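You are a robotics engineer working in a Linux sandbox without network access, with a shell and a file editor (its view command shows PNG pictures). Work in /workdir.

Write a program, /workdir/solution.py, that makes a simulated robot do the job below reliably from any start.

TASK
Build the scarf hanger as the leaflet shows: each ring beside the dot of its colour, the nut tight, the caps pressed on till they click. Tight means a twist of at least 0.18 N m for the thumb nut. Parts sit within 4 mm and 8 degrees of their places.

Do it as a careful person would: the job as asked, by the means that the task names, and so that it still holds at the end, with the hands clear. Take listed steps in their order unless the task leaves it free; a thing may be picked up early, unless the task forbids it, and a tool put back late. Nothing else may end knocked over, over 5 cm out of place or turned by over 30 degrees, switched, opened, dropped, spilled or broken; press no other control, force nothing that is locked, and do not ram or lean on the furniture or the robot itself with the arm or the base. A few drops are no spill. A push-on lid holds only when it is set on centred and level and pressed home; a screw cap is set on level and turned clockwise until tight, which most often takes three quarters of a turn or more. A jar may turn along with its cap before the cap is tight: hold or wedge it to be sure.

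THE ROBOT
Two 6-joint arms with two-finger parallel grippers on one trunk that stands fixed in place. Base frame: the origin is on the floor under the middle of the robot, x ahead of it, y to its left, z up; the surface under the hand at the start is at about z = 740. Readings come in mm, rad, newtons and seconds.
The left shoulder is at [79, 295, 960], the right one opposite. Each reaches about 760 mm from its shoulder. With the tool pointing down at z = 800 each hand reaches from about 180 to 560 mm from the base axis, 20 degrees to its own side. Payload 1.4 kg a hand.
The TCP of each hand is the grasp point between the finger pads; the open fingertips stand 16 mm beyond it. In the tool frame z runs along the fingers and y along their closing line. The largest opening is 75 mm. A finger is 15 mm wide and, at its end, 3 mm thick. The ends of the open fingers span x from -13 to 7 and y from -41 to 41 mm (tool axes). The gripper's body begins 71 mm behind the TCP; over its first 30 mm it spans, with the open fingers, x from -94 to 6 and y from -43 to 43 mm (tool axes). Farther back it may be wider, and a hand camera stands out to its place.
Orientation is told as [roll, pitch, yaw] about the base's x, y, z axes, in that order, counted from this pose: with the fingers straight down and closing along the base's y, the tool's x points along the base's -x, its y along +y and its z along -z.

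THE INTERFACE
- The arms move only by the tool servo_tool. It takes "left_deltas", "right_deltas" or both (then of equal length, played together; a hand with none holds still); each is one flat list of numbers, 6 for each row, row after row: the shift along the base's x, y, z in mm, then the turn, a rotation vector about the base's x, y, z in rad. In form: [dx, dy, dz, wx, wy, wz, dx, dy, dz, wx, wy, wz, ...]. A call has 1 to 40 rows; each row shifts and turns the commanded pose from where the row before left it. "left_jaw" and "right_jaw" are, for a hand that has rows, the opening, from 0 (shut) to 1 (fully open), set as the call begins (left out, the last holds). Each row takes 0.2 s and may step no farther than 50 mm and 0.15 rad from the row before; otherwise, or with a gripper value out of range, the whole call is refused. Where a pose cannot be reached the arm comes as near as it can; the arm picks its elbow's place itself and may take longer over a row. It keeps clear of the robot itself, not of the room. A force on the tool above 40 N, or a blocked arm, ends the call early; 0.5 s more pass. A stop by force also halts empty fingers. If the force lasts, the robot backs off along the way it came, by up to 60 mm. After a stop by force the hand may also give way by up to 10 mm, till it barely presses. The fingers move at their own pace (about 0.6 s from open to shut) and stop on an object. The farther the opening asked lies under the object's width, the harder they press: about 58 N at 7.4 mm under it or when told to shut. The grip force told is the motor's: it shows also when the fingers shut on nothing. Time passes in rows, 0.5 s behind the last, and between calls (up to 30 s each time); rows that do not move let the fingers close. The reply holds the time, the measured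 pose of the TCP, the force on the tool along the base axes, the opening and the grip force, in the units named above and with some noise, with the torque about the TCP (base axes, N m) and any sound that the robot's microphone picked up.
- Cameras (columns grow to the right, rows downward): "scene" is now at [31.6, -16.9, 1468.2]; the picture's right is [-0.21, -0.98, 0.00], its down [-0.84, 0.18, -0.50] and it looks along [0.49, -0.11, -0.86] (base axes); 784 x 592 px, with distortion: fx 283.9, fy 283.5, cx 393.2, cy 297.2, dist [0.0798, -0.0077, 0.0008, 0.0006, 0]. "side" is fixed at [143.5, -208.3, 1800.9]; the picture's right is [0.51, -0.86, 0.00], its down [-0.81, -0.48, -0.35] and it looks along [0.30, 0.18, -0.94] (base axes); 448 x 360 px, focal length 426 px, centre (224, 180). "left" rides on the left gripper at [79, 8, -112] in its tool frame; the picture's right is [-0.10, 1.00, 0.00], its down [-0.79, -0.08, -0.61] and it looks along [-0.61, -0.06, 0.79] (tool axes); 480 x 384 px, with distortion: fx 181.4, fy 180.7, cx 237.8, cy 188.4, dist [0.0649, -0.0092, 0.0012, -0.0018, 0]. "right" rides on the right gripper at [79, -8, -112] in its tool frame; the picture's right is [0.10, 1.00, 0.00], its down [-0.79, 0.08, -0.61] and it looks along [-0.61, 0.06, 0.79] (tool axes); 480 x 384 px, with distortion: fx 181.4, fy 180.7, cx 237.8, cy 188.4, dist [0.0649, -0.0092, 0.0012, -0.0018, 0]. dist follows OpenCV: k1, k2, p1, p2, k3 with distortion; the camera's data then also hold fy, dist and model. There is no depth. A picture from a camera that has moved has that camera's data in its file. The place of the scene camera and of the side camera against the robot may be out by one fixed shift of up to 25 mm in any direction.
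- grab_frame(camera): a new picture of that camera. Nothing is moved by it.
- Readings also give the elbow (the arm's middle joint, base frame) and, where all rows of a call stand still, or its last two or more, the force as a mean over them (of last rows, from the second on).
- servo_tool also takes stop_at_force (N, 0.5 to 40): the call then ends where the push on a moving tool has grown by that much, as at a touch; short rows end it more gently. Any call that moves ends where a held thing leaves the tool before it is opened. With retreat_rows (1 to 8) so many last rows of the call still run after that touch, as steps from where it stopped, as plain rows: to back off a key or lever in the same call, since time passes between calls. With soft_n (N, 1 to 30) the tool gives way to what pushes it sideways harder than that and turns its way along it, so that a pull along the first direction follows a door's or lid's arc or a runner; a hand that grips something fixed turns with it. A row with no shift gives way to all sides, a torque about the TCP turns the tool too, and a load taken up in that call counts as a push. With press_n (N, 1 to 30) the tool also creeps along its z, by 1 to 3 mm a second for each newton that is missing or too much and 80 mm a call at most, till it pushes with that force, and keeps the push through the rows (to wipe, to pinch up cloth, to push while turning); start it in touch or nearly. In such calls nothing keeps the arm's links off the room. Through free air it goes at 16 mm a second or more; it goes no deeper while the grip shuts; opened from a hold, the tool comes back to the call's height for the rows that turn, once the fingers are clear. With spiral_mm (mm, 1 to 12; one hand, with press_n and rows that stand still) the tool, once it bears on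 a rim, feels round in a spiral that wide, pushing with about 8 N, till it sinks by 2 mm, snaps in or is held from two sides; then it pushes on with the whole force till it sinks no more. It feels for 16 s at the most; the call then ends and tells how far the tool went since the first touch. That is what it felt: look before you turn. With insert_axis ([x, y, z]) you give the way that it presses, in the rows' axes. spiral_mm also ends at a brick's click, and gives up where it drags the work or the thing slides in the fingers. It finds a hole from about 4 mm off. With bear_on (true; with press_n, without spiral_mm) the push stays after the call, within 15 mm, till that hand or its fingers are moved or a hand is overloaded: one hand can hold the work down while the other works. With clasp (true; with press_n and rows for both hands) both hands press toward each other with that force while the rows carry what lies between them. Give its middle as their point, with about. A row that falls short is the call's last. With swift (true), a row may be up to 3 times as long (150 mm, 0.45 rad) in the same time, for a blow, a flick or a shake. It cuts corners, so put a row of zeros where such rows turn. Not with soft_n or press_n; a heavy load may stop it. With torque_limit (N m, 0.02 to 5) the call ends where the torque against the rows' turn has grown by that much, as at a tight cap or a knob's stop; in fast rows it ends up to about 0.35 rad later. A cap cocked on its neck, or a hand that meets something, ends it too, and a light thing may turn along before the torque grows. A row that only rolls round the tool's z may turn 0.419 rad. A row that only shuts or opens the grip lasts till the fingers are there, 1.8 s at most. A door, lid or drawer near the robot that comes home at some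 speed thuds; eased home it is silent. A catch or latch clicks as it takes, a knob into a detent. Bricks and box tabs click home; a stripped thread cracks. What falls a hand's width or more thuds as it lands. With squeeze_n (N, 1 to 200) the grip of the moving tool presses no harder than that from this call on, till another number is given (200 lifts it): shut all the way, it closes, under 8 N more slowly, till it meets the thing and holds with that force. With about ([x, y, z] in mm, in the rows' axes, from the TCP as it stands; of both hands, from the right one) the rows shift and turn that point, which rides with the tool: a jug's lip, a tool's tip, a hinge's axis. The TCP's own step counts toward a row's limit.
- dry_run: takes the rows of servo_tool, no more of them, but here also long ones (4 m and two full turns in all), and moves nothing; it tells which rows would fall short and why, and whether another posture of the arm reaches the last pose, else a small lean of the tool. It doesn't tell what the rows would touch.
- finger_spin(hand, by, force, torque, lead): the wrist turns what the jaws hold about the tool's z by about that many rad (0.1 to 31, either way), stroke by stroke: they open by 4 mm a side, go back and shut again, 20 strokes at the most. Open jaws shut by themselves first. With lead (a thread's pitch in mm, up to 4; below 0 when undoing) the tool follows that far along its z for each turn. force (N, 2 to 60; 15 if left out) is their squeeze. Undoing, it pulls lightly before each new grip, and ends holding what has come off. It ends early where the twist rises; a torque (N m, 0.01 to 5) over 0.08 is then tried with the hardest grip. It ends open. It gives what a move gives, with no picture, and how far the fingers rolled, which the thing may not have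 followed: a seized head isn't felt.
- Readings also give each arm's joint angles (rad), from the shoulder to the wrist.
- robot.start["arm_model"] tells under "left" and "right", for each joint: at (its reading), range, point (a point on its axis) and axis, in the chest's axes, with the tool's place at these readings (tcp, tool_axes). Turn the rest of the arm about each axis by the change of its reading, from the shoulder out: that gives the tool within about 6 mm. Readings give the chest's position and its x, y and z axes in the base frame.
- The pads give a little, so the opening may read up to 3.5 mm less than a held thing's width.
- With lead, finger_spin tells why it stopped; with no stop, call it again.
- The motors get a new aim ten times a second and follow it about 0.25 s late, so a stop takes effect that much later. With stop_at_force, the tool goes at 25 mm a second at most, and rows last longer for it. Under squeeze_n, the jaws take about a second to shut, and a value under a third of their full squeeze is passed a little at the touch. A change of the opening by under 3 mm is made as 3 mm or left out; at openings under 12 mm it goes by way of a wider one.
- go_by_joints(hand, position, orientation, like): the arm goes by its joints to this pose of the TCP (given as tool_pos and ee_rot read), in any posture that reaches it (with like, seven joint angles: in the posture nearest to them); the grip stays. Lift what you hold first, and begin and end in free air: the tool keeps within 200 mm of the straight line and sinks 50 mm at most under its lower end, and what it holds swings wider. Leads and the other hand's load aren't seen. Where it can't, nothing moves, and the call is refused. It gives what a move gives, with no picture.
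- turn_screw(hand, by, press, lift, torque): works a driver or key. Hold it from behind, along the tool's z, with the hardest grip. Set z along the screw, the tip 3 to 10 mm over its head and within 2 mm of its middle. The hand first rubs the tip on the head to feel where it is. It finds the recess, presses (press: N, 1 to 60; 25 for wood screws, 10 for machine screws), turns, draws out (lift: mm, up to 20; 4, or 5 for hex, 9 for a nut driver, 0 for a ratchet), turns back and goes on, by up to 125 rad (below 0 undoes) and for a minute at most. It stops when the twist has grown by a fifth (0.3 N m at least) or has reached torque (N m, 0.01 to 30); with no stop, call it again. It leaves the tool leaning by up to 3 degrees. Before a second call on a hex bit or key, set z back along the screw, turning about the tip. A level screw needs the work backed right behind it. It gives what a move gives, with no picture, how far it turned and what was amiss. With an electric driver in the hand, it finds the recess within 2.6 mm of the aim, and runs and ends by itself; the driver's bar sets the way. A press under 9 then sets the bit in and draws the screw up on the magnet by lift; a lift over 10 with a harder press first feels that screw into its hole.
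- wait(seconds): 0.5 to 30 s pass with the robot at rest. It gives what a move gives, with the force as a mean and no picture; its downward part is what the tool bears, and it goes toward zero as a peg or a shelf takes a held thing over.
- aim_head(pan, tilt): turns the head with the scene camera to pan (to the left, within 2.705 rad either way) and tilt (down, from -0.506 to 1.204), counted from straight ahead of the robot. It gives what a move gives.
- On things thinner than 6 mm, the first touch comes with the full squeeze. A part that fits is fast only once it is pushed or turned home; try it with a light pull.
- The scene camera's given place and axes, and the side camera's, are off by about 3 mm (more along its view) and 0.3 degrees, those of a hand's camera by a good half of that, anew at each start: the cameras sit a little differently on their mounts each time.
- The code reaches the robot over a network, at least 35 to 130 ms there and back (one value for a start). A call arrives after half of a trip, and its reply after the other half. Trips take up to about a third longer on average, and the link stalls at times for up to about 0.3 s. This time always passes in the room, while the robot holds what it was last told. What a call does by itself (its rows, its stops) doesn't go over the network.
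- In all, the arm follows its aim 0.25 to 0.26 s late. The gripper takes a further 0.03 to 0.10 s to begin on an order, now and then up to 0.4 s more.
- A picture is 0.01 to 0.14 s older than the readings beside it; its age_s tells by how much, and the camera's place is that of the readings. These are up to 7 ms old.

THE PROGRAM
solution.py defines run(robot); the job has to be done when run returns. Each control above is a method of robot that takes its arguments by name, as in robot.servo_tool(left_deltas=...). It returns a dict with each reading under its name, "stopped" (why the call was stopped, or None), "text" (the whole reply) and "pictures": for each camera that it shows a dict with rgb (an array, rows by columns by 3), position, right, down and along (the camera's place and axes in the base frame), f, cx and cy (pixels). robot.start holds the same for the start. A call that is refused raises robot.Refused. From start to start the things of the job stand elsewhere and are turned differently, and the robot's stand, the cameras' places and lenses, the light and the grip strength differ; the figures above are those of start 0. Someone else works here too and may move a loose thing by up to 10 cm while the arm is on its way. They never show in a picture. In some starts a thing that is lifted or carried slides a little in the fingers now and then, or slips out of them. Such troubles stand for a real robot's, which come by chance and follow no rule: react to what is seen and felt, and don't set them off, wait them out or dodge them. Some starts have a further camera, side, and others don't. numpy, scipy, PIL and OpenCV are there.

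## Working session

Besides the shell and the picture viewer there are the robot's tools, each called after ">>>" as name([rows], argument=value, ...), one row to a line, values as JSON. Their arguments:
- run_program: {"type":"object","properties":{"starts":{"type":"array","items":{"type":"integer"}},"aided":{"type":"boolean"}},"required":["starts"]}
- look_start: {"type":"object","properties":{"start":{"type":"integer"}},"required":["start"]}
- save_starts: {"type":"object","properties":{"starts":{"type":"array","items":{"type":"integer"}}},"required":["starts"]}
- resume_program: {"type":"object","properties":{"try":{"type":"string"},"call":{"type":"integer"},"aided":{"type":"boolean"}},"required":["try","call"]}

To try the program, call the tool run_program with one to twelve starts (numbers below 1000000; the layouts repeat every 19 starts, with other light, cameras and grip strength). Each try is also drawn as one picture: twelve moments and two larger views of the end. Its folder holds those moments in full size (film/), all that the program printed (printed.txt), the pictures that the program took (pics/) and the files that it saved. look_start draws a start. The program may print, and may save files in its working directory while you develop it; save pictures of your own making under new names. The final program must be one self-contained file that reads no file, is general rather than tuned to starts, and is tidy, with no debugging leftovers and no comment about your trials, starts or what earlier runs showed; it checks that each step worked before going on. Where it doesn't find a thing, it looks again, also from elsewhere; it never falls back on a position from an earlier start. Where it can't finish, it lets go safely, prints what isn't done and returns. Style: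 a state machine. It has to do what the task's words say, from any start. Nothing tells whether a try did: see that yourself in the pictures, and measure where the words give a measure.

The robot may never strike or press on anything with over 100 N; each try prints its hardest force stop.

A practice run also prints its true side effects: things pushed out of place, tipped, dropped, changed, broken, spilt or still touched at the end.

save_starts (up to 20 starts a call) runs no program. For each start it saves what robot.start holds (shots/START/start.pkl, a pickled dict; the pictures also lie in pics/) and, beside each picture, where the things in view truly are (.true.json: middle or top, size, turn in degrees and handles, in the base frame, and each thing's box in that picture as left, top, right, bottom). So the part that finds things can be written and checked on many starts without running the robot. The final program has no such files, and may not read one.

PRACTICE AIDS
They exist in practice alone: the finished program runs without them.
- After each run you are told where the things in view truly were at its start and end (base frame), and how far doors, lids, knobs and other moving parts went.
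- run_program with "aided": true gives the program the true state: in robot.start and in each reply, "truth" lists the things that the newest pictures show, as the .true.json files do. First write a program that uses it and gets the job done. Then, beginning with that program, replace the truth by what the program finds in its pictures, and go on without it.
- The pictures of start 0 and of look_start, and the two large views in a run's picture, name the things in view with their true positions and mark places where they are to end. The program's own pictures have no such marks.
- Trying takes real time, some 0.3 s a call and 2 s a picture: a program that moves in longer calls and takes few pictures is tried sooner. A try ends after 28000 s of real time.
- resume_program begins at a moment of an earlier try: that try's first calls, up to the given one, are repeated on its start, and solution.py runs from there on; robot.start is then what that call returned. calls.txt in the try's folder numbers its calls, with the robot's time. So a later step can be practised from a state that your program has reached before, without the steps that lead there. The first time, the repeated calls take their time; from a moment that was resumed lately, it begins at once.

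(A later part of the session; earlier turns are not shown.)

View /workdir/runs/043_start185/film.png

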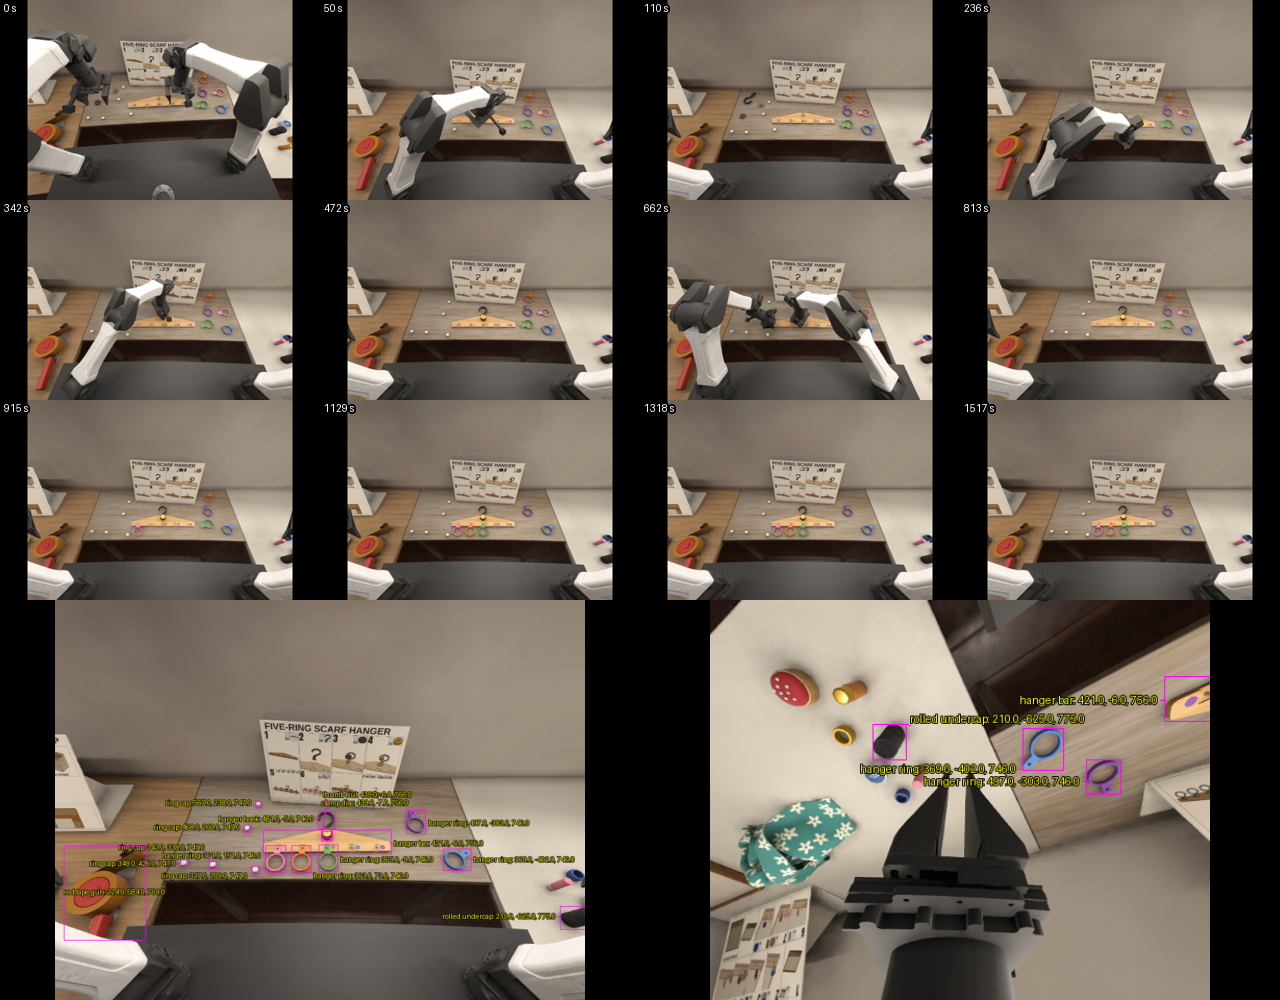

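View /workdir/runs/043_start196/film.png

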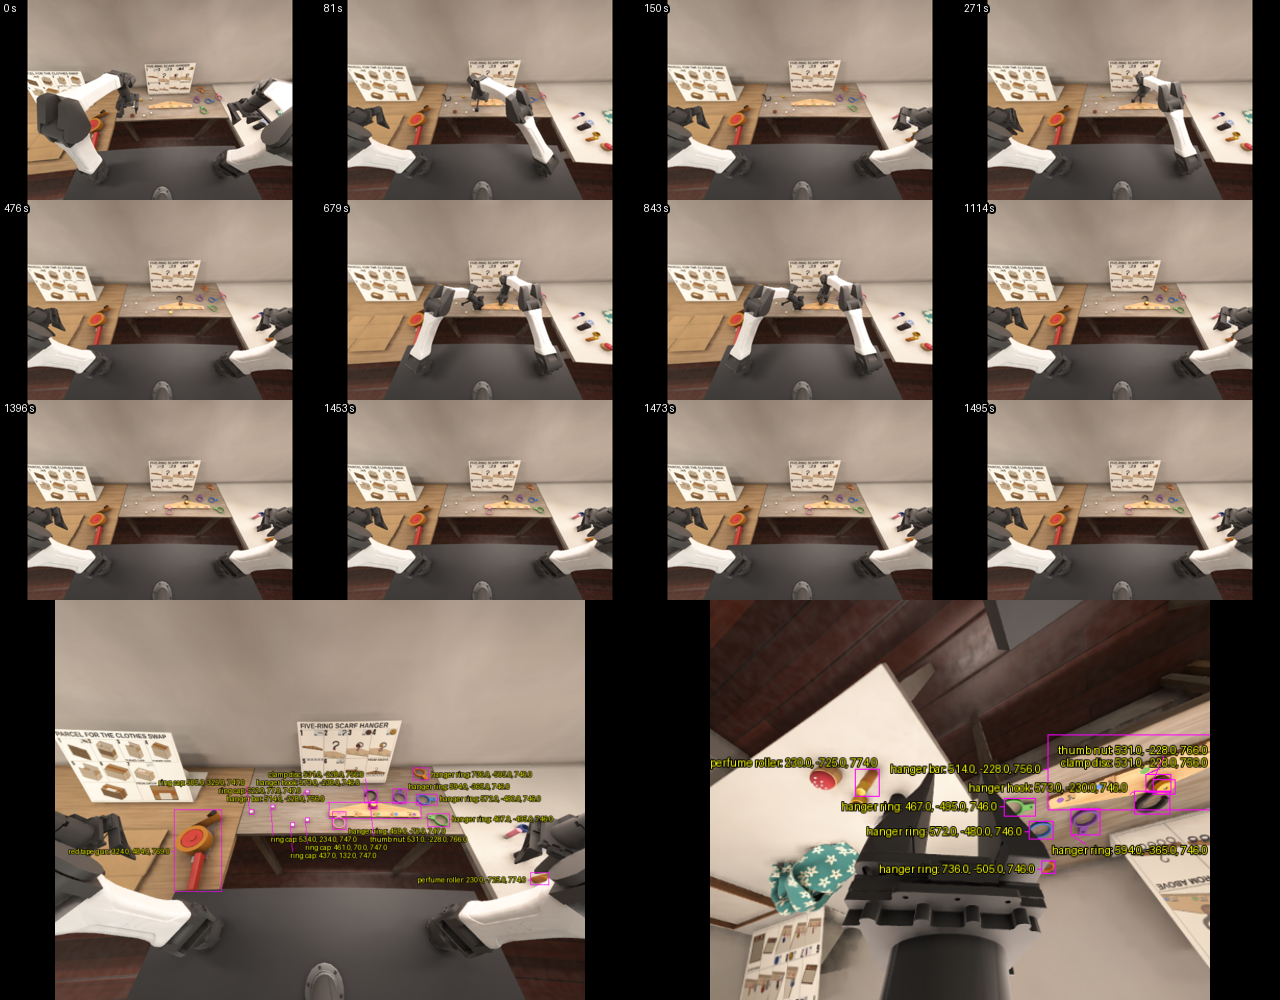

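```bash
cd /workdir && cat src/h_job.py | sed -n 1,420p
```

```text
# ---------------------------------------------------------------- the job

PARKED = {"left": np.array([215.0, 520.0, 220.0, 0.6, 0.0]), "right": np.array([215.0, -520.0, 220.0, -0.6, 0.0])}
HEAD_AIMS = ((0.0, 0.95), (-0.15, 0.85), (0.15, 1.05))
SNUG_TWIST, FINAL_TWIST = 0.12, 0.36
PATIENCE, MOST_STEPS = 10, 300


class Hold:
    """A part in a hand. Its grip is its pose in the tool's frame."""

    def __init__(self, grasp, lying, view):
        self.arm, self.kind, self.width = grasp.arm, grasp.kind, grasp.arm.width
        self.pivot = flat(*grasp.spot[:2], 0, 0)
        self.outline = self.kind.outline - np.r_[grasp.spot[:2], np.zeros(9)]
        self.grip = inv(self.arm.tool) @ lying
        self.grip[1, 3] -= (self.grip @ self.pivot)[1, 3]
        self.grip = self.first_grip = self.fitted(view, [2.0, 0.4, 0.2, 0.003, 0.003, 0.09])

    @property
    def pose(self):
        return self.arm.tool @ self.grip

    @property
    def lost(self):
        return self.arm.width < self.width / 2

    @property
    def height(self):
        """How far the part's lowest point is above the table."""
        return carry(self.arm.tool, self.load())[:, 2].min() - TABLE

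    def load(self):
        rim = self.kind.rim[::4, :2]
        return carry(self.grip, np.c_[rim, np.zeros(len(rim))])

    def fitted(self, view, spread):
        """The grip that a view shows. The spread is along the pads, across them and upward."""
        spread = np.array(spread) * [1, 1, 1, 1, 1, 0.01 if self.kind.is_round else 1]
        frame = flat(0, 0, self.arm.stance[3], 0)
        problem = view.within(frame), self.outline, inv(frame) @ self.pose @ self.pivot, spread
        unmoved, moved = Fit(*problem, (1.5, 1.5, 1.5)), best_fit(*problem)
        fit = moved if moved.score > unmoved.score + 3 else unmoved
        note("grip", fit, problem[0], gap(fit.pose, problem[2])[:3], self.arm.width)
        return inv(self.arm.tool) @ frame @ fit.pose @ inv(self.pivot) if fit.share > 0.25 else self.grip

    def follow(self, view):
        """Keeps up with the part as it settles in the fingers. A picture cannot tell whether it slid along
        them or down, so one that has slid has to be taken anew."""
        first = self.first_grip @ self.pivot
        if self.kind.is_round:
            step = gap(self.fitted(view, [2.5, 0.3, 0.1, 0.003, 0.01, 1]), self.grip)
            self.grip = nudged(self.grip, step * (0.5 if norm(step[:3]) < 1.2 else 1))
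        else:
            self.grip = nudged(first, 0.5 * gap(self.grip @ self.pivot, first)) @ inv(self.pivot)
            self.grip = self.fitted(view, [2.0, 0.25, 0.5, 0.012, 0.035, 0.02])
        slid = gap(self.grip @ self.pivot, first)
        note("slid", slid[:3], np.degrees(slid[3:]))
        if self.lost or norm(slid[:3]) > (1.4 if self.kind.is_round else 2.5) or norm(slid[3:]) > 0.14:
            raise Trouble(f"the {self.kind.name} has slid in the fingers")


class State(enum.Enum):
    EXPLORE = "find the bar, the table and the leaflet"
    CALIBRATE = "learn where an arm truly is"
    SURVEY = "find the bar and the loose parts again"
    PLAN = "choose the next step"
    SEARCH = "look for a missing part with the hands' cameras"
    SLIDE = "slide the bar to where there is room"
    PICK = "take a part"
    LAY = "set the part down on the table"
    UPEND = "stand the nut, which lies upside down, on its rim"
    TOPPLE = "push the nut off its rim"
    MOUNT = "put the part on its pin"
    INSPECT = "see that the part sits in its seat"
    TIGHTEN = "turn the nut tight"
    PRESS = "press a cap home"
    RECOVER = "let go safely after a trouble"
    FINISH = "clear the hands and tell what is not done"
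    END = "stop"


class Builder:
    """The state machine. Each state has a method of its name, which gives the next state."""

    def __init__(self, robot):
        self.robot, self.state = robot, State.EXPLORE
        self.arms = left, right = [Arm(robot, hand) for hand in HANDS]
        left.peer, right.peer = right, left
        self.bench = self.hop = self.hold = self.site = None
        self.scene_drop, self.setbacks, self.carries = 0.0, 0, 0
        self.relocating = self.nut_upside_down = False

    def run(self):
        for step in itertools.count():
            if self.state is State.END:
                break
            if step == MOST_STEPS:
                self.setbacks, self.state = PATIENCE + 1, State.RECOVER
            checkpoint(self)
            try:
                self.state = getattr(self, self.state.name.lower())()
            except Exception as trouble:  # A refused call or an unforeseen error needs a safe way out as well.
                note("EXC", "" if isinstance(trouble, Trouble) else traceback.format_exc())
                print(f"Trying to {self.state.value}: {trouble}.")
                self.setbacks += 1
                self.state = State.RECOVER if self.setbacks <= PATIENCE + 3 else State.FINISH

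    @property
    def seat(self):
        """The first seat whose part is not yet fast."""
        return next((seat for seat in self.bench.seats if not seat.done), None)

    @property
    def attempt(self):
        """How often the present step has gone wrong, or led nowhere."""
        return self.setbacks + self.carries // 4

    # -------- moving and looking

    def travel(self, arm, goal, width=None, load=NO_LOAD, slack=0):
        for attempt, slack in enumerate((slack, TIGHT, TIGHT, TIGHT)):
            obstacles = self.bench.obstacles(slack=slack)
            stances = self.bench.route(arm, obstacles, goal, arm.width if width is None else width, load)
            if stances is not None:
                arm.move(tool_at(stances), width=width, rest=2)
                if effort(arm.stance, goal) < 35:
                    return
            if attempt in (1, 2):
                refuge = self.bench.refuge(arm, load)
                arm.move(tool_at([at_height(arm.stance, refuge[2]), refuge]), pace=0.25)
        raise Trouble(f"the {arm.hand} hand has no free way")

    def park(self):
        for arm in self.arms:
            if effort(arm.stance, PARKED[arm.hand]) > 50:
                self.travel(arm, PARKED[arm.hand])

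    def scene(self):
        view = View(self.robot.grab_frame(camera="scene")["pictures"]["scene"])
        view.pose[2, 3] -= self.scene_drop
        return view

    def look(self, arm):
        return self.bench.prepared(arm.look())

    def sight_bar(self, view):
        """The bar's pose as a hand's view shows it."""
        fit = self.bench.fit_bar(view, [(self.hold.kind, self.hold.pose)] if self.hold else [])
        if fit.share < 0.5:
            raise Trouble("the bar is not where it was")
        self.bench.bar = levelled(fit.pose)
        return fit.pose

    # -------- finding out

    def explore(self):
        for arm in self.arms:
            arm.move(tool_at(between(arm.stance, PARKED[arm.hand], 8)), width=WIDE_OPEN)
        pan, tilt = HEAD_AIMS[self.setbacks % len(HEAD_AIMS)]
        self.robot.aim_head(pan=pan, tilt=tilt)
        view = self.scene()
        x, y = np.meshgrid(np.arange(380, 560, 6), np.arange(-350, 350, 6))
        view.balance(np.c_[x.ravel(), y.ravel(), np.full(x.size, TABLE)])
        bar = find_bar(view, (200, -400), (760, 400)).pose
        colours = read_dots(view, bar)
        if colours is None:
            raise Trouble("the dots are not in sight")
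        spread = np.array([20, 20, 20, 0.003, 0.003, 0.02])
        bar = Fit(view, dotted_bar(colours), bar, spread, (3, 2, 1.5, 1.5, 1.5)).pose
        self.scene_drop += bar[2, 3] - TABLE
        view.pose[2, 3] -= bar[2, 3] - TABLE
        bar = levelled(bar)
        low, high = find_table(view, bar)
        leaflet = find_leaflet(view, (low[0] + 150, bar[1, 3] - 250), (high[0] - 60, bar[1, 3] + 250))
        if leaflet is None:
            raise Trouble("the leaflet is not in sight")
        self.bench = Bench(bar, colours, low, high, leaflet)
        note("bench", bar[:2, 3], np.degrees(yaw_of(bar)), low, high, leaflet[:2, 3], colours)
        return State.SURVEY

    def calibrate(self):
        bench, arm = self.bench, next(arm for arm in self.arms if not arm.calibration.done)
        arm.calibration = calibration = Calibration(arm.hand, arm.calibration.mount)
        for stance in calibration_stances(bench, arm, self.setbacks):
            known = len(calibration.sightings)
            self.travel(arm, stance, slack=WIDE if known < 2 else 0)
            view = self.look(arm)
            spread = np.array([20, 20, 8, 0.05, 0.05, 0.06]) / (1 + known / 2)
            fit = seek_bar(view, bench.bar_outline, bench.bar, spread)
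            note("bar", arm.hand, fit, view)
            if fit.count > 90 and fit.share > 0.55:
                calibration.add(arm.reading, view, fit, bench.bar)
        self.park()
        fit = bench.fit_bar(bench.prepared(self.scene()))
        if len(calibration.sightings) < 5 or fit.share < 0.5 or bar_apart(fit.pose, bench.bar) > 3:
            raise Trouble("the bar has not stayed in sight and in place")
        calibration.done = True
        return State.PLAN

    def survey(self):
        self.park()
        if self.attempt > PATIENCE:
            return State.FINISH
        bench, view = self.bench, self.bench.prepared(self.scene())
        fit = bench.fit_bar(view)
        if fit.share < 0.5:
            fit = find_bar(view, bench.low - 40, bench.high)
        bench.bar = grounded(fit.pose, view.pose[:3, 3])
        check_rings(bench, view)
        find_parts(bench, view)
        note("survey", view, fit, [part.kind.name[:2] for part in bench.parts])
        return State.PLAN

    def search(self):
        bench, kind = self.bench, self.seat.kind
        marks = bench.bare[::5]
        view = bench.prepared(self.scene())
        hide_hanger(bench, view)
        worth = np.where(view.shows(view.project(marks)), 1.0, 5.0)
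        views = [outlooks(bench, arm, (*bench.low - 100, 60, -2.2, 0), (*bench.high, 130, 2.2, 0.7), marks, ROOMY,
                          self.setbacks) for arm in self.arms]
        for _ in range(10):
            arm, (stances, shown) = max(zip(self.arms, views), key=lambda pair: (pair[1][1] @ worth).max())
            best = np.argmax(shown @ worth)
            worth[shown[best]] *= 0.1
            if effort(arm.peer.stance, PARKED[arm.peer.hand]) > 50:
                self.park()
            self.travel(arm, stances[best], width=WIDE_OPEN)
            view = self.look(arm)
            found = sight_missing(bench, view, kind)
            note("search", view, stances[best], len(found))
            if found:
                bench.parts += found
                self.park()
                return State.PLAN
        raise Trouble(f"the {kind.name} is nowhere to be seen")

    def plan(self):
        bench, seat = self.bench, self.seat
        if not all(arm.calibration.done for arm in self.arms):
            return State.CALIBRATE
        if seat is None:
            return State.FINISH
        if seat.filled and not seat.checked:
            return State.INSPECT
        if seat.filled and seat.kind is CAP:
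            return State.PRESS
        if seat.filled and np.isfinite(plan_tightening(self.arms, bench.bar, bench.obstacles(BAR)).cost):
            return State.TIGHTEN
        if self.site is None or not self.relocating and bar_apart(self.site, bench.bar) > 15:
            self.site = choose_site(bench, self.arms)
            self.relocating = self.site is not bench.bar
        staying = not self.relocating
        zone = bench.reserved(bench.bar if staying else self.site)
        wanted = [part for part in bench.parts if part.kind is seat.kind]
        in_way = [part for part in bench.parts if lies_in(zone, part) and not (staying and part in wanted)]
        if perched := [part for part in wanted if is_perched(bench, part)]:
            perched[0].pose = over_bar(perched[0].pose)
            self.hop = plan_fetch(bench, self.arms, perched[:1], zone, None, self.attempt)
        elif in_way and (seat.filled or not staying or not seat.kind.is_round):
            self.hop = plan_fetch(bench, self.arms, in_way, zone, None, self.attempt)
        elif not staying:
            return State.SLIDE
        elif seat.filled:
            self.site = None
            raise Trouble("the nut is out of reach")
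        elif not wanted:
            return State.SEARCH
        elif seat.kind is NUT and self.nut_upside_down:
            self.hop = plan_turning(bench, self.arms, wanted[0], zone, self.attempt)
        else:
            self.hop = plan_fetch(bench, self.arms, wanted, zone, seat, self.attempt)
        note("HOP", (hop := self.hop).part.kind.name, hop.grasp.arm.hand, hop.grasp.spot, np.degrees(hop.grasp.pitch), hop.part.pose[:2, 3], hop.goal[:2, 3], bool(hop.seat), hop.cost)
        return State.PICK

    # -------- handling

    def reach_over(self, grasp, lying):
        """Brings the open hand over a thing and looks at it."""
        self.travel(grasp.arm, grasp.stance(lying, LOOK_HEIGHT), width=opening(grasp.width))
        return self.look(grasp.arm)

    def lower(self, grasp, lying, seen_floor=TABLE):
        """Brings the open fingers down beside a thing. Tells how high the table is there."""
        arm, level = grasp.arm, np.clip(seen_floor - TABLE, -8, 4) / 2
        arm.approach(tool_at(grasp.stance(lying, level)), (16, 9, 3))
        floor = arm.touch_down(3 + GRIP_HEIGHT)
        height = arm.stance[2]
        if height > level + 5.5:
            raise Trouble(f"a finger has landed on something beside the {grasp.kind.name}")
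        arm.rise_to(floor + GRIP_HEIGHT)
        note("low", gap(arm.tool, tool_at(grasp.stance(lying)))[:2], arm.tool[2, 3] - floor, height)
        return TABLE + height

    def grip(self, grasp):
        grasp.arm.servo(width=0, rest=4)
        note("shut", grasp.arm.stance[2], grasp.arm.width)
        if not -4.5 < grasp.arm.width - grasp.width < 3:
            raise Trouble(f"the fingers did not close on the {grasp.kind.name}")

    def release(self, arm):
        arm.servo(width=arm.width + 14, rest=3, squeeze_n=200)
        self.hold = None
        arm.withdraw(32)

    def slide(self):
        bench = self.bench
        grasp = sliding_grasp(bench, self.arms, self.site, bench.obstacles(BAR))
        if grasp is None:
            self.site = None
            raise Trouble("no hand can take the bar")
        arm = grasp.arm
        self.sight_bar(self.reach_over(grasp, bench.bar))
        self.lower(grasp, bench.bar)
        self.grip(grasp)
        for _ in range(3):
            self.sight_bar(self.look(arm))
            note("slide", gap(self.site, bench.bar))
            if bar_apart(self.site, bench.bar) < 5:
                break
            grip = inv(bench.bar) @ arm.calibration.true_tool(arm.command)
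            if arm.servo(arm.calibration.reading_for(slide(bench.bar, self.site) @ grip), pace=0.2, rest=2):
                raise Trouble("the bar does not slide")
            bench.bar = self.site
        self.relocating = False
        self.release(arm)
        return State.SURVEY

    def pick(self):
        bench, grasp, part = self.bench, self.hop.grasp, self.hop.part
        arm, planned = grasp.arm, grasp.stance(part.pose)
        view = self.reach_over(grasp, part.pose)
        fit, perched = sight_part(bench, view, part)
        if part.kind is NUT and not perched and (fit is None or fit.share < 0.55):
            if (standing := sight_standing(view, (fit or part).pose)) is not None:
                part.pose = standing
                return State.TOPPLE
        if fit is None:
            bench.parts.remove(part)
            raise Trouble(f"the {part.kind.name} is not where it was")
        note("pick", part.kind.name, fit, view, gap(fit.pose, part.pose)[:3])
        part.pose = over_bar(fit.pose) if perched else levelled(fit.pose)
        stance = grasp.stance(part.pose)
        room = min(0.03, joint_room(arm.calibration.joints_for(tool_at(planned))) - 0.01)
        free = bench.fixed[TIGHT].allow(arm, stance[None], opening(grasp.width), room=room)[0]
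        upset = part.kind is NUT and not self.nut_upside_down and shows_hub(view, fit.pose)
        self.nut_upside_down |= upset
        if upset or effort(stance, planned) > (35 if free else 2):
            self.carries += 1
            self.park()
            return State.PLAN
        if perched:
            lying = fit.pose
            arm.approach(tool_at(stance), (16, 9, 3, 0))
        else:
            floor, middle = self.lower(grasp, part.pose, fit.pose[2, 3]), flat(*part.kind.middle[:2], 0, 0)
            lying = grounded(fit.pose @ middle, view.pose[:3, 3], floor) @ inv(middle)
        self.grip(grasp)
        bench.parts.remove(part)
        self.hold = Hold(grasp, lying, self.look(arm))
        arm.rise(30)
        return State.MOUNT if self.hop.seat else State.UPEND if self.hop.turning else State.LAY

    def carry_to(self, lift):
        hold = self.hold
        if not hold.lost:
            self.travel(hold.arm, self.hop.end_grasp.stance(self.hop.goal, lift), load=hold.load())
        if hold.lost:
            raise Trouble(f"the {hold.kind.name} has slipped out of the fingers")

    def set_down(self, anywhere):
        hold, arm = self.hold, self.hold.arm
        arm.touch_down(hold.height - 2)
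        if hold.height > 8 and not anywhere:
            raise Trouble(f"something lies under the {hold.kind.name}")
        arm.rise_to(arm.tool[2, 3] + 0.7)
        self.bench.parts.append(Part(hold.kind, levelled(hold.pose)))
        self.release(arm)

    def lay(self):
        self.carry_to(26)
        self.set_down(anywhere=self.hop.returns > 1)
        self.carries += 1
        return State.SURVEY

    def upend(self):
        """Gives the held nut nearly a quarter turn by leaning the hand back, and sets it down so."""
        hold, arm = self.hold, self.hold.arm
        x, y, _, yaw, _ = arm.stance
        self.nut_upside_down = False
        arm.move(tool_at([(x, y, LOOK_HEIGHT, yaw, pitch) for pitch in sweep(*TURNING_PITCHES[[0, -1]])]), pace=0.5)
        if hold.lost:
            raise Trouble("the nut has slipped out of the fingers")
        self.set_down(anywhere=True)
        self.hop.part = self.bench.parts[-1]
        self.hop.part.pose = on_rim(*arm.stance[:2], yaw)
        return State.TOPPLE

    def topple(self):
        arm, part = self.hop.grasp.arm, self.hop.part
        self.nut_upside_down, self.carries = False, self.carries + 1
        try:
            stances, lying = plan_toppling(self.bench, arm, part)
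            self.travel(arm, at_height(stances[0], CRUISE_HEIGHT), width=0)
        finally:
            part.pose = levelled(part.pose)
        arm.move(tool_at(stances), pace=0.12)
        arm.withdraw(32)
        part.pose = lying
        return State.SURVEY

    # -------- mounting

    def sight_seat(self):
        """Where the held part has to go, by a new picture of it and of the bar."""
        hold, view = self.hold, self.look(self.hold.arm)
        hold.follow(view)
```

```bash
cd /workdir && sed -n 420,660p src/h_job.py; cat src/f_survey.py
```

```text
        hold.follow(view)
        bar = self.sight_bar(view)
        x, y, z = (bar @ self.seat.pose)[:3, 3]
        goal = flat(x, y, yaw_of(hold.pose if hold.kind.is_round else bar), z)
        note("sight", gap(hold.pose, goal)[:3], np.degrees(gap(hold.pose, goal)[3:]))
        return goal

    def hover(self, aim):
        """Brings the held part's hole just over its pin, aiming off by so much. Tells where its seat is."""
        hold, arm = self.hold, self.hold.arm
        for stage in range(7):
            goal = self.sight_seat()
            miss = gap(goal, hold.pose)[:3] + (*aim, self.seat.lift + 2.5)
            if norm(miss[:2]) < 0.4 + 0.12 * stage and miss[2] > -2 or stage == 6:
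                return goal
            if miss[2] > 1.2:
                arm.rise_to(arm.tool[2, 3] + miss[2] + 1)
            else:
                arm.shift(np.r_[0.7 * miss[:2], min(miss[2], 0) * 0.7, 0, 0, 0], pace=0.1)

    def comes_free(self, height):
        """Lifts the held part off its pin. Where the bar comes along, sets both down again."""
        arm = self.hold.arm
        before = (self.sight_bar(self.look(arm)) @ self.seat.pose)[2, 3]
        arm.rise_to(arm.tool[2, 3] + height)
        lifted = (self.sight_bar(self.look(arm)) @ self.seat.pose)[2, 3] - before
        note("lifted", lifted)
        if lifted > 2.5:
            arm.touch_down(lifted - 1)
        return lifted <= 2.5

    def thread(self):
        """Puts the held part's hole over its pin. Where it lands on the pin's tip, it is worked about there;
        if that does not help, the next go aims off against the miss."""
        hold, arm, seat, aim = self.hold, self.hold.arm, self.seat, np.zeros(2)

        def depth():
            return goal[2, 3] + seat.lift - hold.pose[2, 3]

        above = raised(self.sight_seat() @ inv(hold.grip), seat.lift + 7)
        if joint_room(arm.calibration.joints_for(above)) < 0.05:
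            raise Trouble(f"as it lies in the fingers, the {hold.kind.name} does not reach its pin")
        arm.move([above])
        for _ in range(6):
            goal = self.hover(aim)
            arm.rise(depth() - 6.5, pace=0.06, rest=2)
            goal = self.sight_seat()
            miss = gap(goal, hold.pose)[:2]
            note("SUNK", _, depth(), -miss, arm.push, aim)
            if depth() < 3 and norm(miss) < 6:
                if hold.kind.is_round:
                    arm.turn_about(hold.pose[:3, 3], [0.2, -0.2, 0], rest=2)
                else:
                    arm.rub(0.7 * miss, 2.4)
                goal = self.sight_seat()
                note("RUBBED", depth(), gap(hold.pose, goal)[:2], arm.push)
            if 2.5 < depth() < seat.sure_depth:
                arm.rise(depth() - seat.sure_depth - 2.5, pace=0.06, rest=2)
                goal = self.sight_seat()
            note("DEPTH", depth(), gap(hold.pose, goal)[:2], arm.push)
            if depth() > seat.sure_depth and norm(gap(hold.pose, goal)[:2]) < 3.2:
                return goal
            if not self.comes_free(max(depth(), 0) + 4):
                return goal
            aim = np.clip(aim + 0.7 * miss, -2.5, 2.5)
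        raise Trouble(f"the {hold.kind.name} does not go on its pin")

    def mount(self):
        hold, arm, seat = self.hold, self.hold.arm, self.seat
        self.carry_to(seat.lift + 12)
        clicks = arm.clicks
        goal = self.thread()
        if seat.kind is CAP:
            seat.done = arm.clicks > clicks or arm.press_home()
        elif seat.kind is not NUT:
            arm.touch_down(hold.pose[2, 3] - goal[2, 3])
            note("DOWN", gap(hold.pose, goal), arm.push)
            if hold.pose[2, 3] - goal[2, 3] > 2:
                arm.turn_about(goal[:3, 3], [0.1, -0.1, 0], rest=2)
                arm.touch_down(0)
                note("DOWN2", gap(hold.pose, goal), arm.push)
            if hold.pose[2, 3] - goal[2, 3] > seat.lift - seat.sure_depth:
                raise Trouble(f"the {seat.kind.name} does not go down its pin")
        arm.rise_to(arm.tool[2, 3] + 0.7)
        self.release(arm)
        seat.filled = True
        return self.succeeded() if seat.done else State.INSPECT

    def succeeded(self):
        self.setbacks = self.carries = 0
        return State.SURVEY

    def seat_fit(self, view):
        """The fit of the newest part in its seat, and how far off it sits."""
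        seat, bar = self.seat, self.sight_bar(view)
        fit = best_fit(view, seat.kind.outline, bar @ seat.pose, np.array([0.7, 0.7, 3, 0.04, 0.04, 0.04]))
        note("SEATED", seat.kind.name, fit, view, gap(inv(bar) @ fit.pose, seat.pose))
        return fit, gap(inv(bar) @ fit.pose, seat.pose)

    def inspect(self):
        seat, grasp = self.seat, self.hop.end_grasp
        stance = grasp.stance(self.bench.bar @ seat.pose, LOOK_HEIGHT)
        if effort(grasp.arm.stance, stance) > 40:
            self.travel(grasp.arm, stance)
        fit, off = self.seat_fit(self.look(grasp.arm))
        loose = seat.kind in (NUT, CAP)
        if (fit.share < 0.4 or norm(off[:2]) > 3 or off[2] > (seat.lift if loose else 2.7)
                or abs(off[5]) > 0.1 and not seat.kind.is_round):
            seat.filled = False
            if not seat.kind.is_round:
                self.bench.parts.append(Part(seat.kind, levelled(fit.pose)))
            raise Trouble(f"the {seat.kind.name} does not sit in its seat")
        seat.checked, seat.done = True, not loose
        return State.SURVEY if loose else self.succeeded()

    def press(self):
        bench, seat = self.bench, self.seat
        costs = [handling_costs(arm, CAP, (bench.bar @ seat.pose)[None], bench.obstacles())[0] for arm in self.arms]
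        grasp = easiest(self.arms, CAP, costs)
        if grasp is None:
            raise Trouble("the cap is out of reach")
        arm = grasp.arm
        self.travel(arm, grasp.stance(bench.bar @ seat.pose, LOOK_HEIGHT), width=0)
        self.sight_bar(self.look(arm))
        arm.approach(tool_at(grasp.stance(bench.bar @ seat.pose, CAP.height)), (12, 7, 3))
        clicked, firm = arm.press_home(), arm.push > 0.8 * FIRM_PUSH
        height = arm.stance[2]
        arm.withdraw(32)
        if not (clicked or firm and abs(height - BAR_TOP - CAP.height) < 3):
            raise Trouble("the cap does not click")
        seat.done = True
        return self.succeeded()

    def take_nut(self, plan, squeeze):
        """Shuts the fingers, which stand round the nut, on its middle and clear of the disc."""
        arm = plan.arm
        for height in NUT_GRIP_HEIGHT + np.array([0, 1.5, 3]):
            x, y, z = (self.sight_bar(self.look(arm)) @ flat(0, STUD_Y, 0, height))[:3, 3]
            miss = gap(tool_at((x, y, z - TABLE, plan.high, 0)), arm.tool)[:3]
            if norm(miss) > 14:
                break
            if norm(miss) > 1.2:
                arm.shift([*(0.9 * miss), 0, 0, 0], pace=0.1)
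            arm.servo(width=0, rest=6, squeeze_n=squeeze)
            note("take", miss, np.array([x, y, z - TABLE]) - arm.stance[:3], arm.width)
            if 22 < arm.width < 30:
                return
            arm.servo(width=NUT_OPENING, rest=3, squeeze_n=200)
        raise Trouble("the fingers did not close on the nut")

    def stroke(self, plan, nut, idle, snug):
        """Takes the nut and turns it, in one sweep while it runs free and by small steps once it is snug.
        Tells how hard it came to turn."""
        arm = plan.arm

        def commands(first, last):
            stances = [(*nut[:2], nut[2] - TABLE, yaw, 0) for yaw in sweep(first, last)]
            return arm.calibration.reading_for(tool_at(stances))

        arm.servo(commands(arm.stance[3], plan.high), rest=2, pace=1.0 if idle else 0.2)
        self.take_nut(plan, 200 if snug else 15)
        twist = 0.0
        if snug:
            for yaw in np.arange(plan.high, plan.low + 0.07, -0.07)[:14]:
                arm.servo(commands(yaw, yaw - 0.07), rest=3)
                twist = arm.twist - np.median(idle or [0.05])
                note("twist", arm.stance, twist, arm.peer.stance)
                if twist > FINAL_TWIST:
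                    break
        elif arm.servo(commands(plan.high, plan.low), rest=2, torque_limit=SNUG_TWIST):
            twist = SNUG_TWIST
        else:
            idle.append(arm.twist)
        note("stroke", arm.stance, arm.twist, twist, arm.peer.stance)
        arm.servo(width=NUT_OPENING, rest=3, squeeze_n=200)
        return twist

    def tighten(self):
        bench, seat = self.bench, self.seat
        plan = plan_tightening(self.arms, bench.bar, bench.obstacles(BAR))
        arm, helper, idle, twist = plan.arm, plan.arm.peer, [], 0.0
        self.travel(arm, np.r_[plan.stud[:2], 55, plan.high, 0], width=NUT_OPENING)
        self.sight_bar(self.look(arm))
        if norm(carry(bench.bar, [[0, STUD_Y, 0]])[0] - plan.stud) > 10:
            raise Trouble("the bar has moved")
        self.travel(helper, plan.steadying.stance(bench.bar, LOOK_HEIGHT), width=opening(plan.steadying.width))
        self.lower(plan.steadying, bench.bar)
        helper.servo(width=plan.steadying.width + 9, rest=3)
        nut = (self.sight_bar(self.look(arm)) @ flat(0, STUD_Y, 0, NUT_GRIP_HEIGHT))[:3, 3]
        arm.move(tool_at([(*nut[:2], NUT_GRIP_HEIGHT + 16, plan.high, 0)]))
        for _ in range(8 + int(50 / (plan.high - plan.low))):
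            twist = self.stroke(plan, nut, idle, twist >= SNUG_TWIST)
            if twist > FINAL_TWIST:
                break
        arm.withdraw(32)
        self.release(helper)
        if twist <= FINAL_TWIST or self.seat_fit(self.look(arm))[1][2] > 4.5:
            self.setbacks += 2
            raise Trouble("the nut does not come down tight")
        seat.done, self.site = True, None
        return self.succeeded()

    # -------- troubles and the end

    def clear_hands(self):
        """Opens and lifts any hand that is down among the things."""
        self.hold = None
        for arm in self.arms:
            if arm.stance[2] < 28:
                self.release(arm)

    def recover(self):
        if self.bench is None:
            return State.EXPLORE
        hold, hop = self.hold, self.hop
        if hold and not hold.lost:
            seat, hop.seat = hop.seat, None
            if seat and hold.kind is NUT and norm(gap(hold.pose, self.bench.bar @ seat.pose)[:3]) < seat.lift + 4:
                if not self.comes_free(8):
                    seat.filled = True
                    self.release(hold.arm)
                    return State.INSPECT
            hold.arm.withdraw(max(45 - hold.height, 0))
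            hop.returns += 1
            hop.goal, hop.end_grasp = resting_pose(self.bench, hop), hop.grasp
            return State.LAY
        self.clear_hands()
        return State.SURVEY

    def finish(self):
            if self.hold:
                self.set_down(anywhere=True)
            if self.bench:
                self.clear_hands()
                self.park()
        seats = self.bench.seats if self.bench else seats_in_order(COLOURS)
        missing = [seat.kind.name for seat in seats if not seat.done]
        print("Not done: " + ", ".join(missing) + "." if missing else "The hanger is built.")
        return State.END


# ---------------------------------------------------------------- the survey

def find_bar(view, low, high):
    """The bar's fit in a picture from afar."""
    spread = np.array([10, 10, 10, 0.003, 0.003, 0.04])
    fits = [seek_bar(view, BAR.outline, T, spread) for _, T in TopView(view, low, high, BAR_TOP).matches(BAR, 10)]
    best = max(fits, key=lambda fit: fit.count, default=None)
    if best is None or best.count < 90:
        raise Trouble("the bar is not in sight")
    return best


def sightings(bench, view, top, kind, count):
    """Up to so many parts of a kind that lie in a top view, the surest first."""
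    found = []
    for score, T in top.matches(kind, count + 2):
        fit = Fit(view, kind.outline, T, lying_spread(kind, 4), (2.5, 1.5, 1.5))
        part = Part(kind, levelled(fit.pose))
        note("cand", kind.name, float(score), fit)
        if score > (0.7 if kind is CAP else 0.38):
            found.append((score + fit.share / 2 - share_on_hanger(bench, part), part))
    return [part for _, part in sorted(found, key=lambda pair: -pair[0])][:count]


def hide_hanger(bench, view):
    for kind, T in [(BAR, bench.bar)] + bench.seated():
        hide_thing(view, kind, T)


def table_view(bench, view, low=-np.inf, high=np.inf):
    """A top view of the table between low and high, without the hanger."""
    hide_hanger(bench, view)
    return TopView(view, np.maximum(low, bench.low - (10, 70)), np.minimum(high, bench.high + (0, 70)))


def check_rings(bench, view):
    """Reopens the seat of any ring without a cap that a view of the whole table no longer shows there."""
    for seat, cap in zip(bench.seats[3:8], bench.seats[8:]):
        if seat.done and not cap.filled:
            T = bench.bar @ seat.pose
            top = TopView(view, T[:2, 3] - 90, T[:2, 3] + 90)
            note("ringcheck", float(top.score(seat.kind, T)))
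            if top.shows(Part(seat.kind, T).place, RING_OUT) and top.score(seat.kind, T) < 0.12:
                seat.filled = seat.checked = seat.done = False


def find_parts(bench, view):
    """Renews the list of loose parts from a view of the whole table. What it hides stays as it was known."""
    top, wanted, parts = table_view(bench, view), [seat.kind for seat in bench.seats if not seat.filled], []
    for kind in dict.fromkeys(wanted):
        found = sightings(bench, view, top, kind, wanted.count(kind))
        found += [part for part in bench.parts if part.kind is kind and not top.shows(part.place)
                  and all(norm(part.place - other.place) > 12 for other in found)]
        parts += found[:wanted.count(kind)]
    bench.parts = parts


def sight_lying(bench, view, part):
    """The fit of a part that lies on the table, at or near its known pose; None if the view shows none."""
    kind, reach = part.kind, 25 if part.kind is CAP else 110
    top = table_view(bench, view, part.place - reach, part.place + reach)
    fits = [best_fit(view, kind.outline, T, lying_spread(kind, 4, 3), 4)
            for T in [levelled(part.pose)] + [T for _, T in top.matches(kind, 3)]]
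    merits = [top.score(kind, grounded(fit.pose, view.pose[:3, 3])) + 0.1 * (fit is fits[0])
              + 1.5 * fit.count / max(fit.seen.sum(), fits[0].seen.sum(), 1) for fit in fits]
    note("cand", kind.name, np.array(merits), *fits)
    doubts = [share_on_hanger(bench, Part(kind, fit.pose)) for fit in fits]
    return fits[np.argmax(np.subtract(merits, doubts))] if max(merits) > 1 else None


def sight_perched(bench, view, kind, place, reach):
    """The fit of a part that lies on the hanger, maybe aslant, near a place; None if the view shows none."""
    for T in (T for seated, T in bench.seated() if seated is kind):
        hide_thing(view, kind, T)
    top = TopView(view, place - reach, place + reach, BAR_TOP + 7)
    fits = [best_fit(view, kind.outline, raised(T, BAR_TOP), lying_spread(kind, 4, 2.5, 0.12), 4)
            for score, T in top.matches(kind, 3) if score > 0.2]
    note("perched", *fits, view, [round(float(score), 2) for score, T in top.matches(kind, 3)])
    fits = [fit for fit in fits if fit.count > 0.4 * len(kind.outline) and is_perched(bench, Part(kind, fit.pose))]
    return max(fits, key=lambda fit: fit.score, default=None)


def sight_part(bench, view, part):
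    """A loose part's fit in a hand's view, or None; and whether it lies on the hanger."""
    perched = sight_perched(bench, view, part.kind, part.place, 70) if is_perched(bench, part) else None
    lying = sight_lying(bench, view, part)
    return (perched, True) if perched and (not lying or perched.count > lying.count) else (lying, False)


def sight_missing(bench, view, kind):
    """Up to one part of a kind that a hand's view shows, on the table or else on the hanger."""
    place = view.pose[:2, 3]
    fit = sight_perched(bench, view, kind, place, 220)
    found = sightings(bench, view, table_view(bench, view, place - 260, place + 260), kind, 1)
    return found if found or fit is None else [Part(kind, fit.pose)]


def on_rim(x, y, yaw):
    """The pose of the nut when it stands on its rim at a place, with its hub pointing along the yaw."""
    return flat(x, y, yaw, TABLE + NUT_RADIUS) @ pose(turn(1, -np.pi / 2), (NUT_RIM_MIDDLE, 0, 0))


def sight_standing(view, T):
    """The pose of a nut that was taken to lie at T, if it rather stands on its rim; else None."""
    eye = view.pose[:3, 3]
    x, y = grounded(raised(T, NUT_RIM_MIDDLE), eye, TABLE + NUT_RADIUS)[:2, 3]
    yaws = np.arctan2(y - eye[1], x - eye[0]) + np.linspace(-1.3, 1.3, 7)
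    fits = [best_fit(view, NUT.rim, on_rim(x, y, yaw), np.array([4, 4, 2, 0.02, 0.02, 0.15]), 2) for yaw in yaws]
    standing, lying = max(fits, key=lambda fit: fit.score), best_fit(view, NUT.rim, T, lying_spread(NUT, 3, 3))
    note("standing", standing, view, lying.count)
    return standing.pose if standing.count > max(lying.count + 4, 19) else None


def shows_hub(view, T):
    """Whether the nut at a pose lies upside down: its hole then shows well above the face within its rim."""
    x, y = np.meshgrid(np.arange(-7, 7.1, 0.5), np.arange(-7, 7.1, 0.5))
    face = np.c_[x.ravel(), y.ravel(), np.full(x.size, NUT.height)]
    darkest = face[np.argsort(view.colours(view.project(carry(T, face))).sum(1))[:40], :2].mean(0)
    sight = NUT.height * UP - carry(inv(T), [view.pose[:3, 3]])[0]
    slant = sight[:2] / -sight[2]
    note("hub", darkest @ slant / (slant @ slant + 0.05))
    return darkest @ slant / (slant @ slant + 0.05) > 1.7


def outlooks(bench, arm, low, high, marks, slack, attempt):
    """Free stances between low and high, and which of the marks the hand's camera shows well from each."""
    stances = np.random.default_rng(attempt).uniform(low, high, (5000, 5))
    stances = stances[bench.obstacles(slack=slack).allow(arm, stances, WIDE_OPEN, room=0.15)][:400]
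    shown = []
    for tool in tool_at(stances):
        view = arm.masked(arm.lens, tool, WIDE_OPEN)
        bench.hide_leaflet(view)
        shown.append(view.shows(view.project(marks), 25) & (norm(marks - view.pose[:3, 3], axis=1) < 300))
    return stances, np.array(shown)


def calibration_stances(bench, arm, attempt):
    """Stances as unlike as can be that show much of the bar, the one farthest from the leaflet first.
    Each is within reach by what is known of the arm when its turn comes."""
    x, y = bench.bar[:2, 3]
    stances, shown = outlooks(bench, arm, (x - 220, y - 280, 55, -2.6, -0.1), (x + 120, y + 280, 120, 2.6, 0.45),
                              carry(bench.bar, BAR.outline[:, [0, 1, 5]]), WIDE, attempt)
    stances = stances[shown.sum(1) >= min(120, np.quantile(shown.sum(1), 0.8))]
    joints = arm.calibration.joints_for(tool_at(stances)) * [2, 2, 2, 1.5, 2, 0.7]
    chosen = [int(np.argmin(stances[:, 0]))]
    while len(chosen) < 7:
        chosen.append(int(norm(joints[:, None] - joints[chosen], axis=-1).min(1).argmax()))
    stance, obstacles = stances[chosen[0]], bench.obstacles(slack=ROOMY)
    while chosen:
        stance = stances[chosen.pop(int(effort(stances[chosen], stance).argmin()))]
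        yield stances[np.argmin(effort(stances, stance) + 999 * ~obstacles.allow(arm, stances, WIDE_OPEN, room=0.12))]
```

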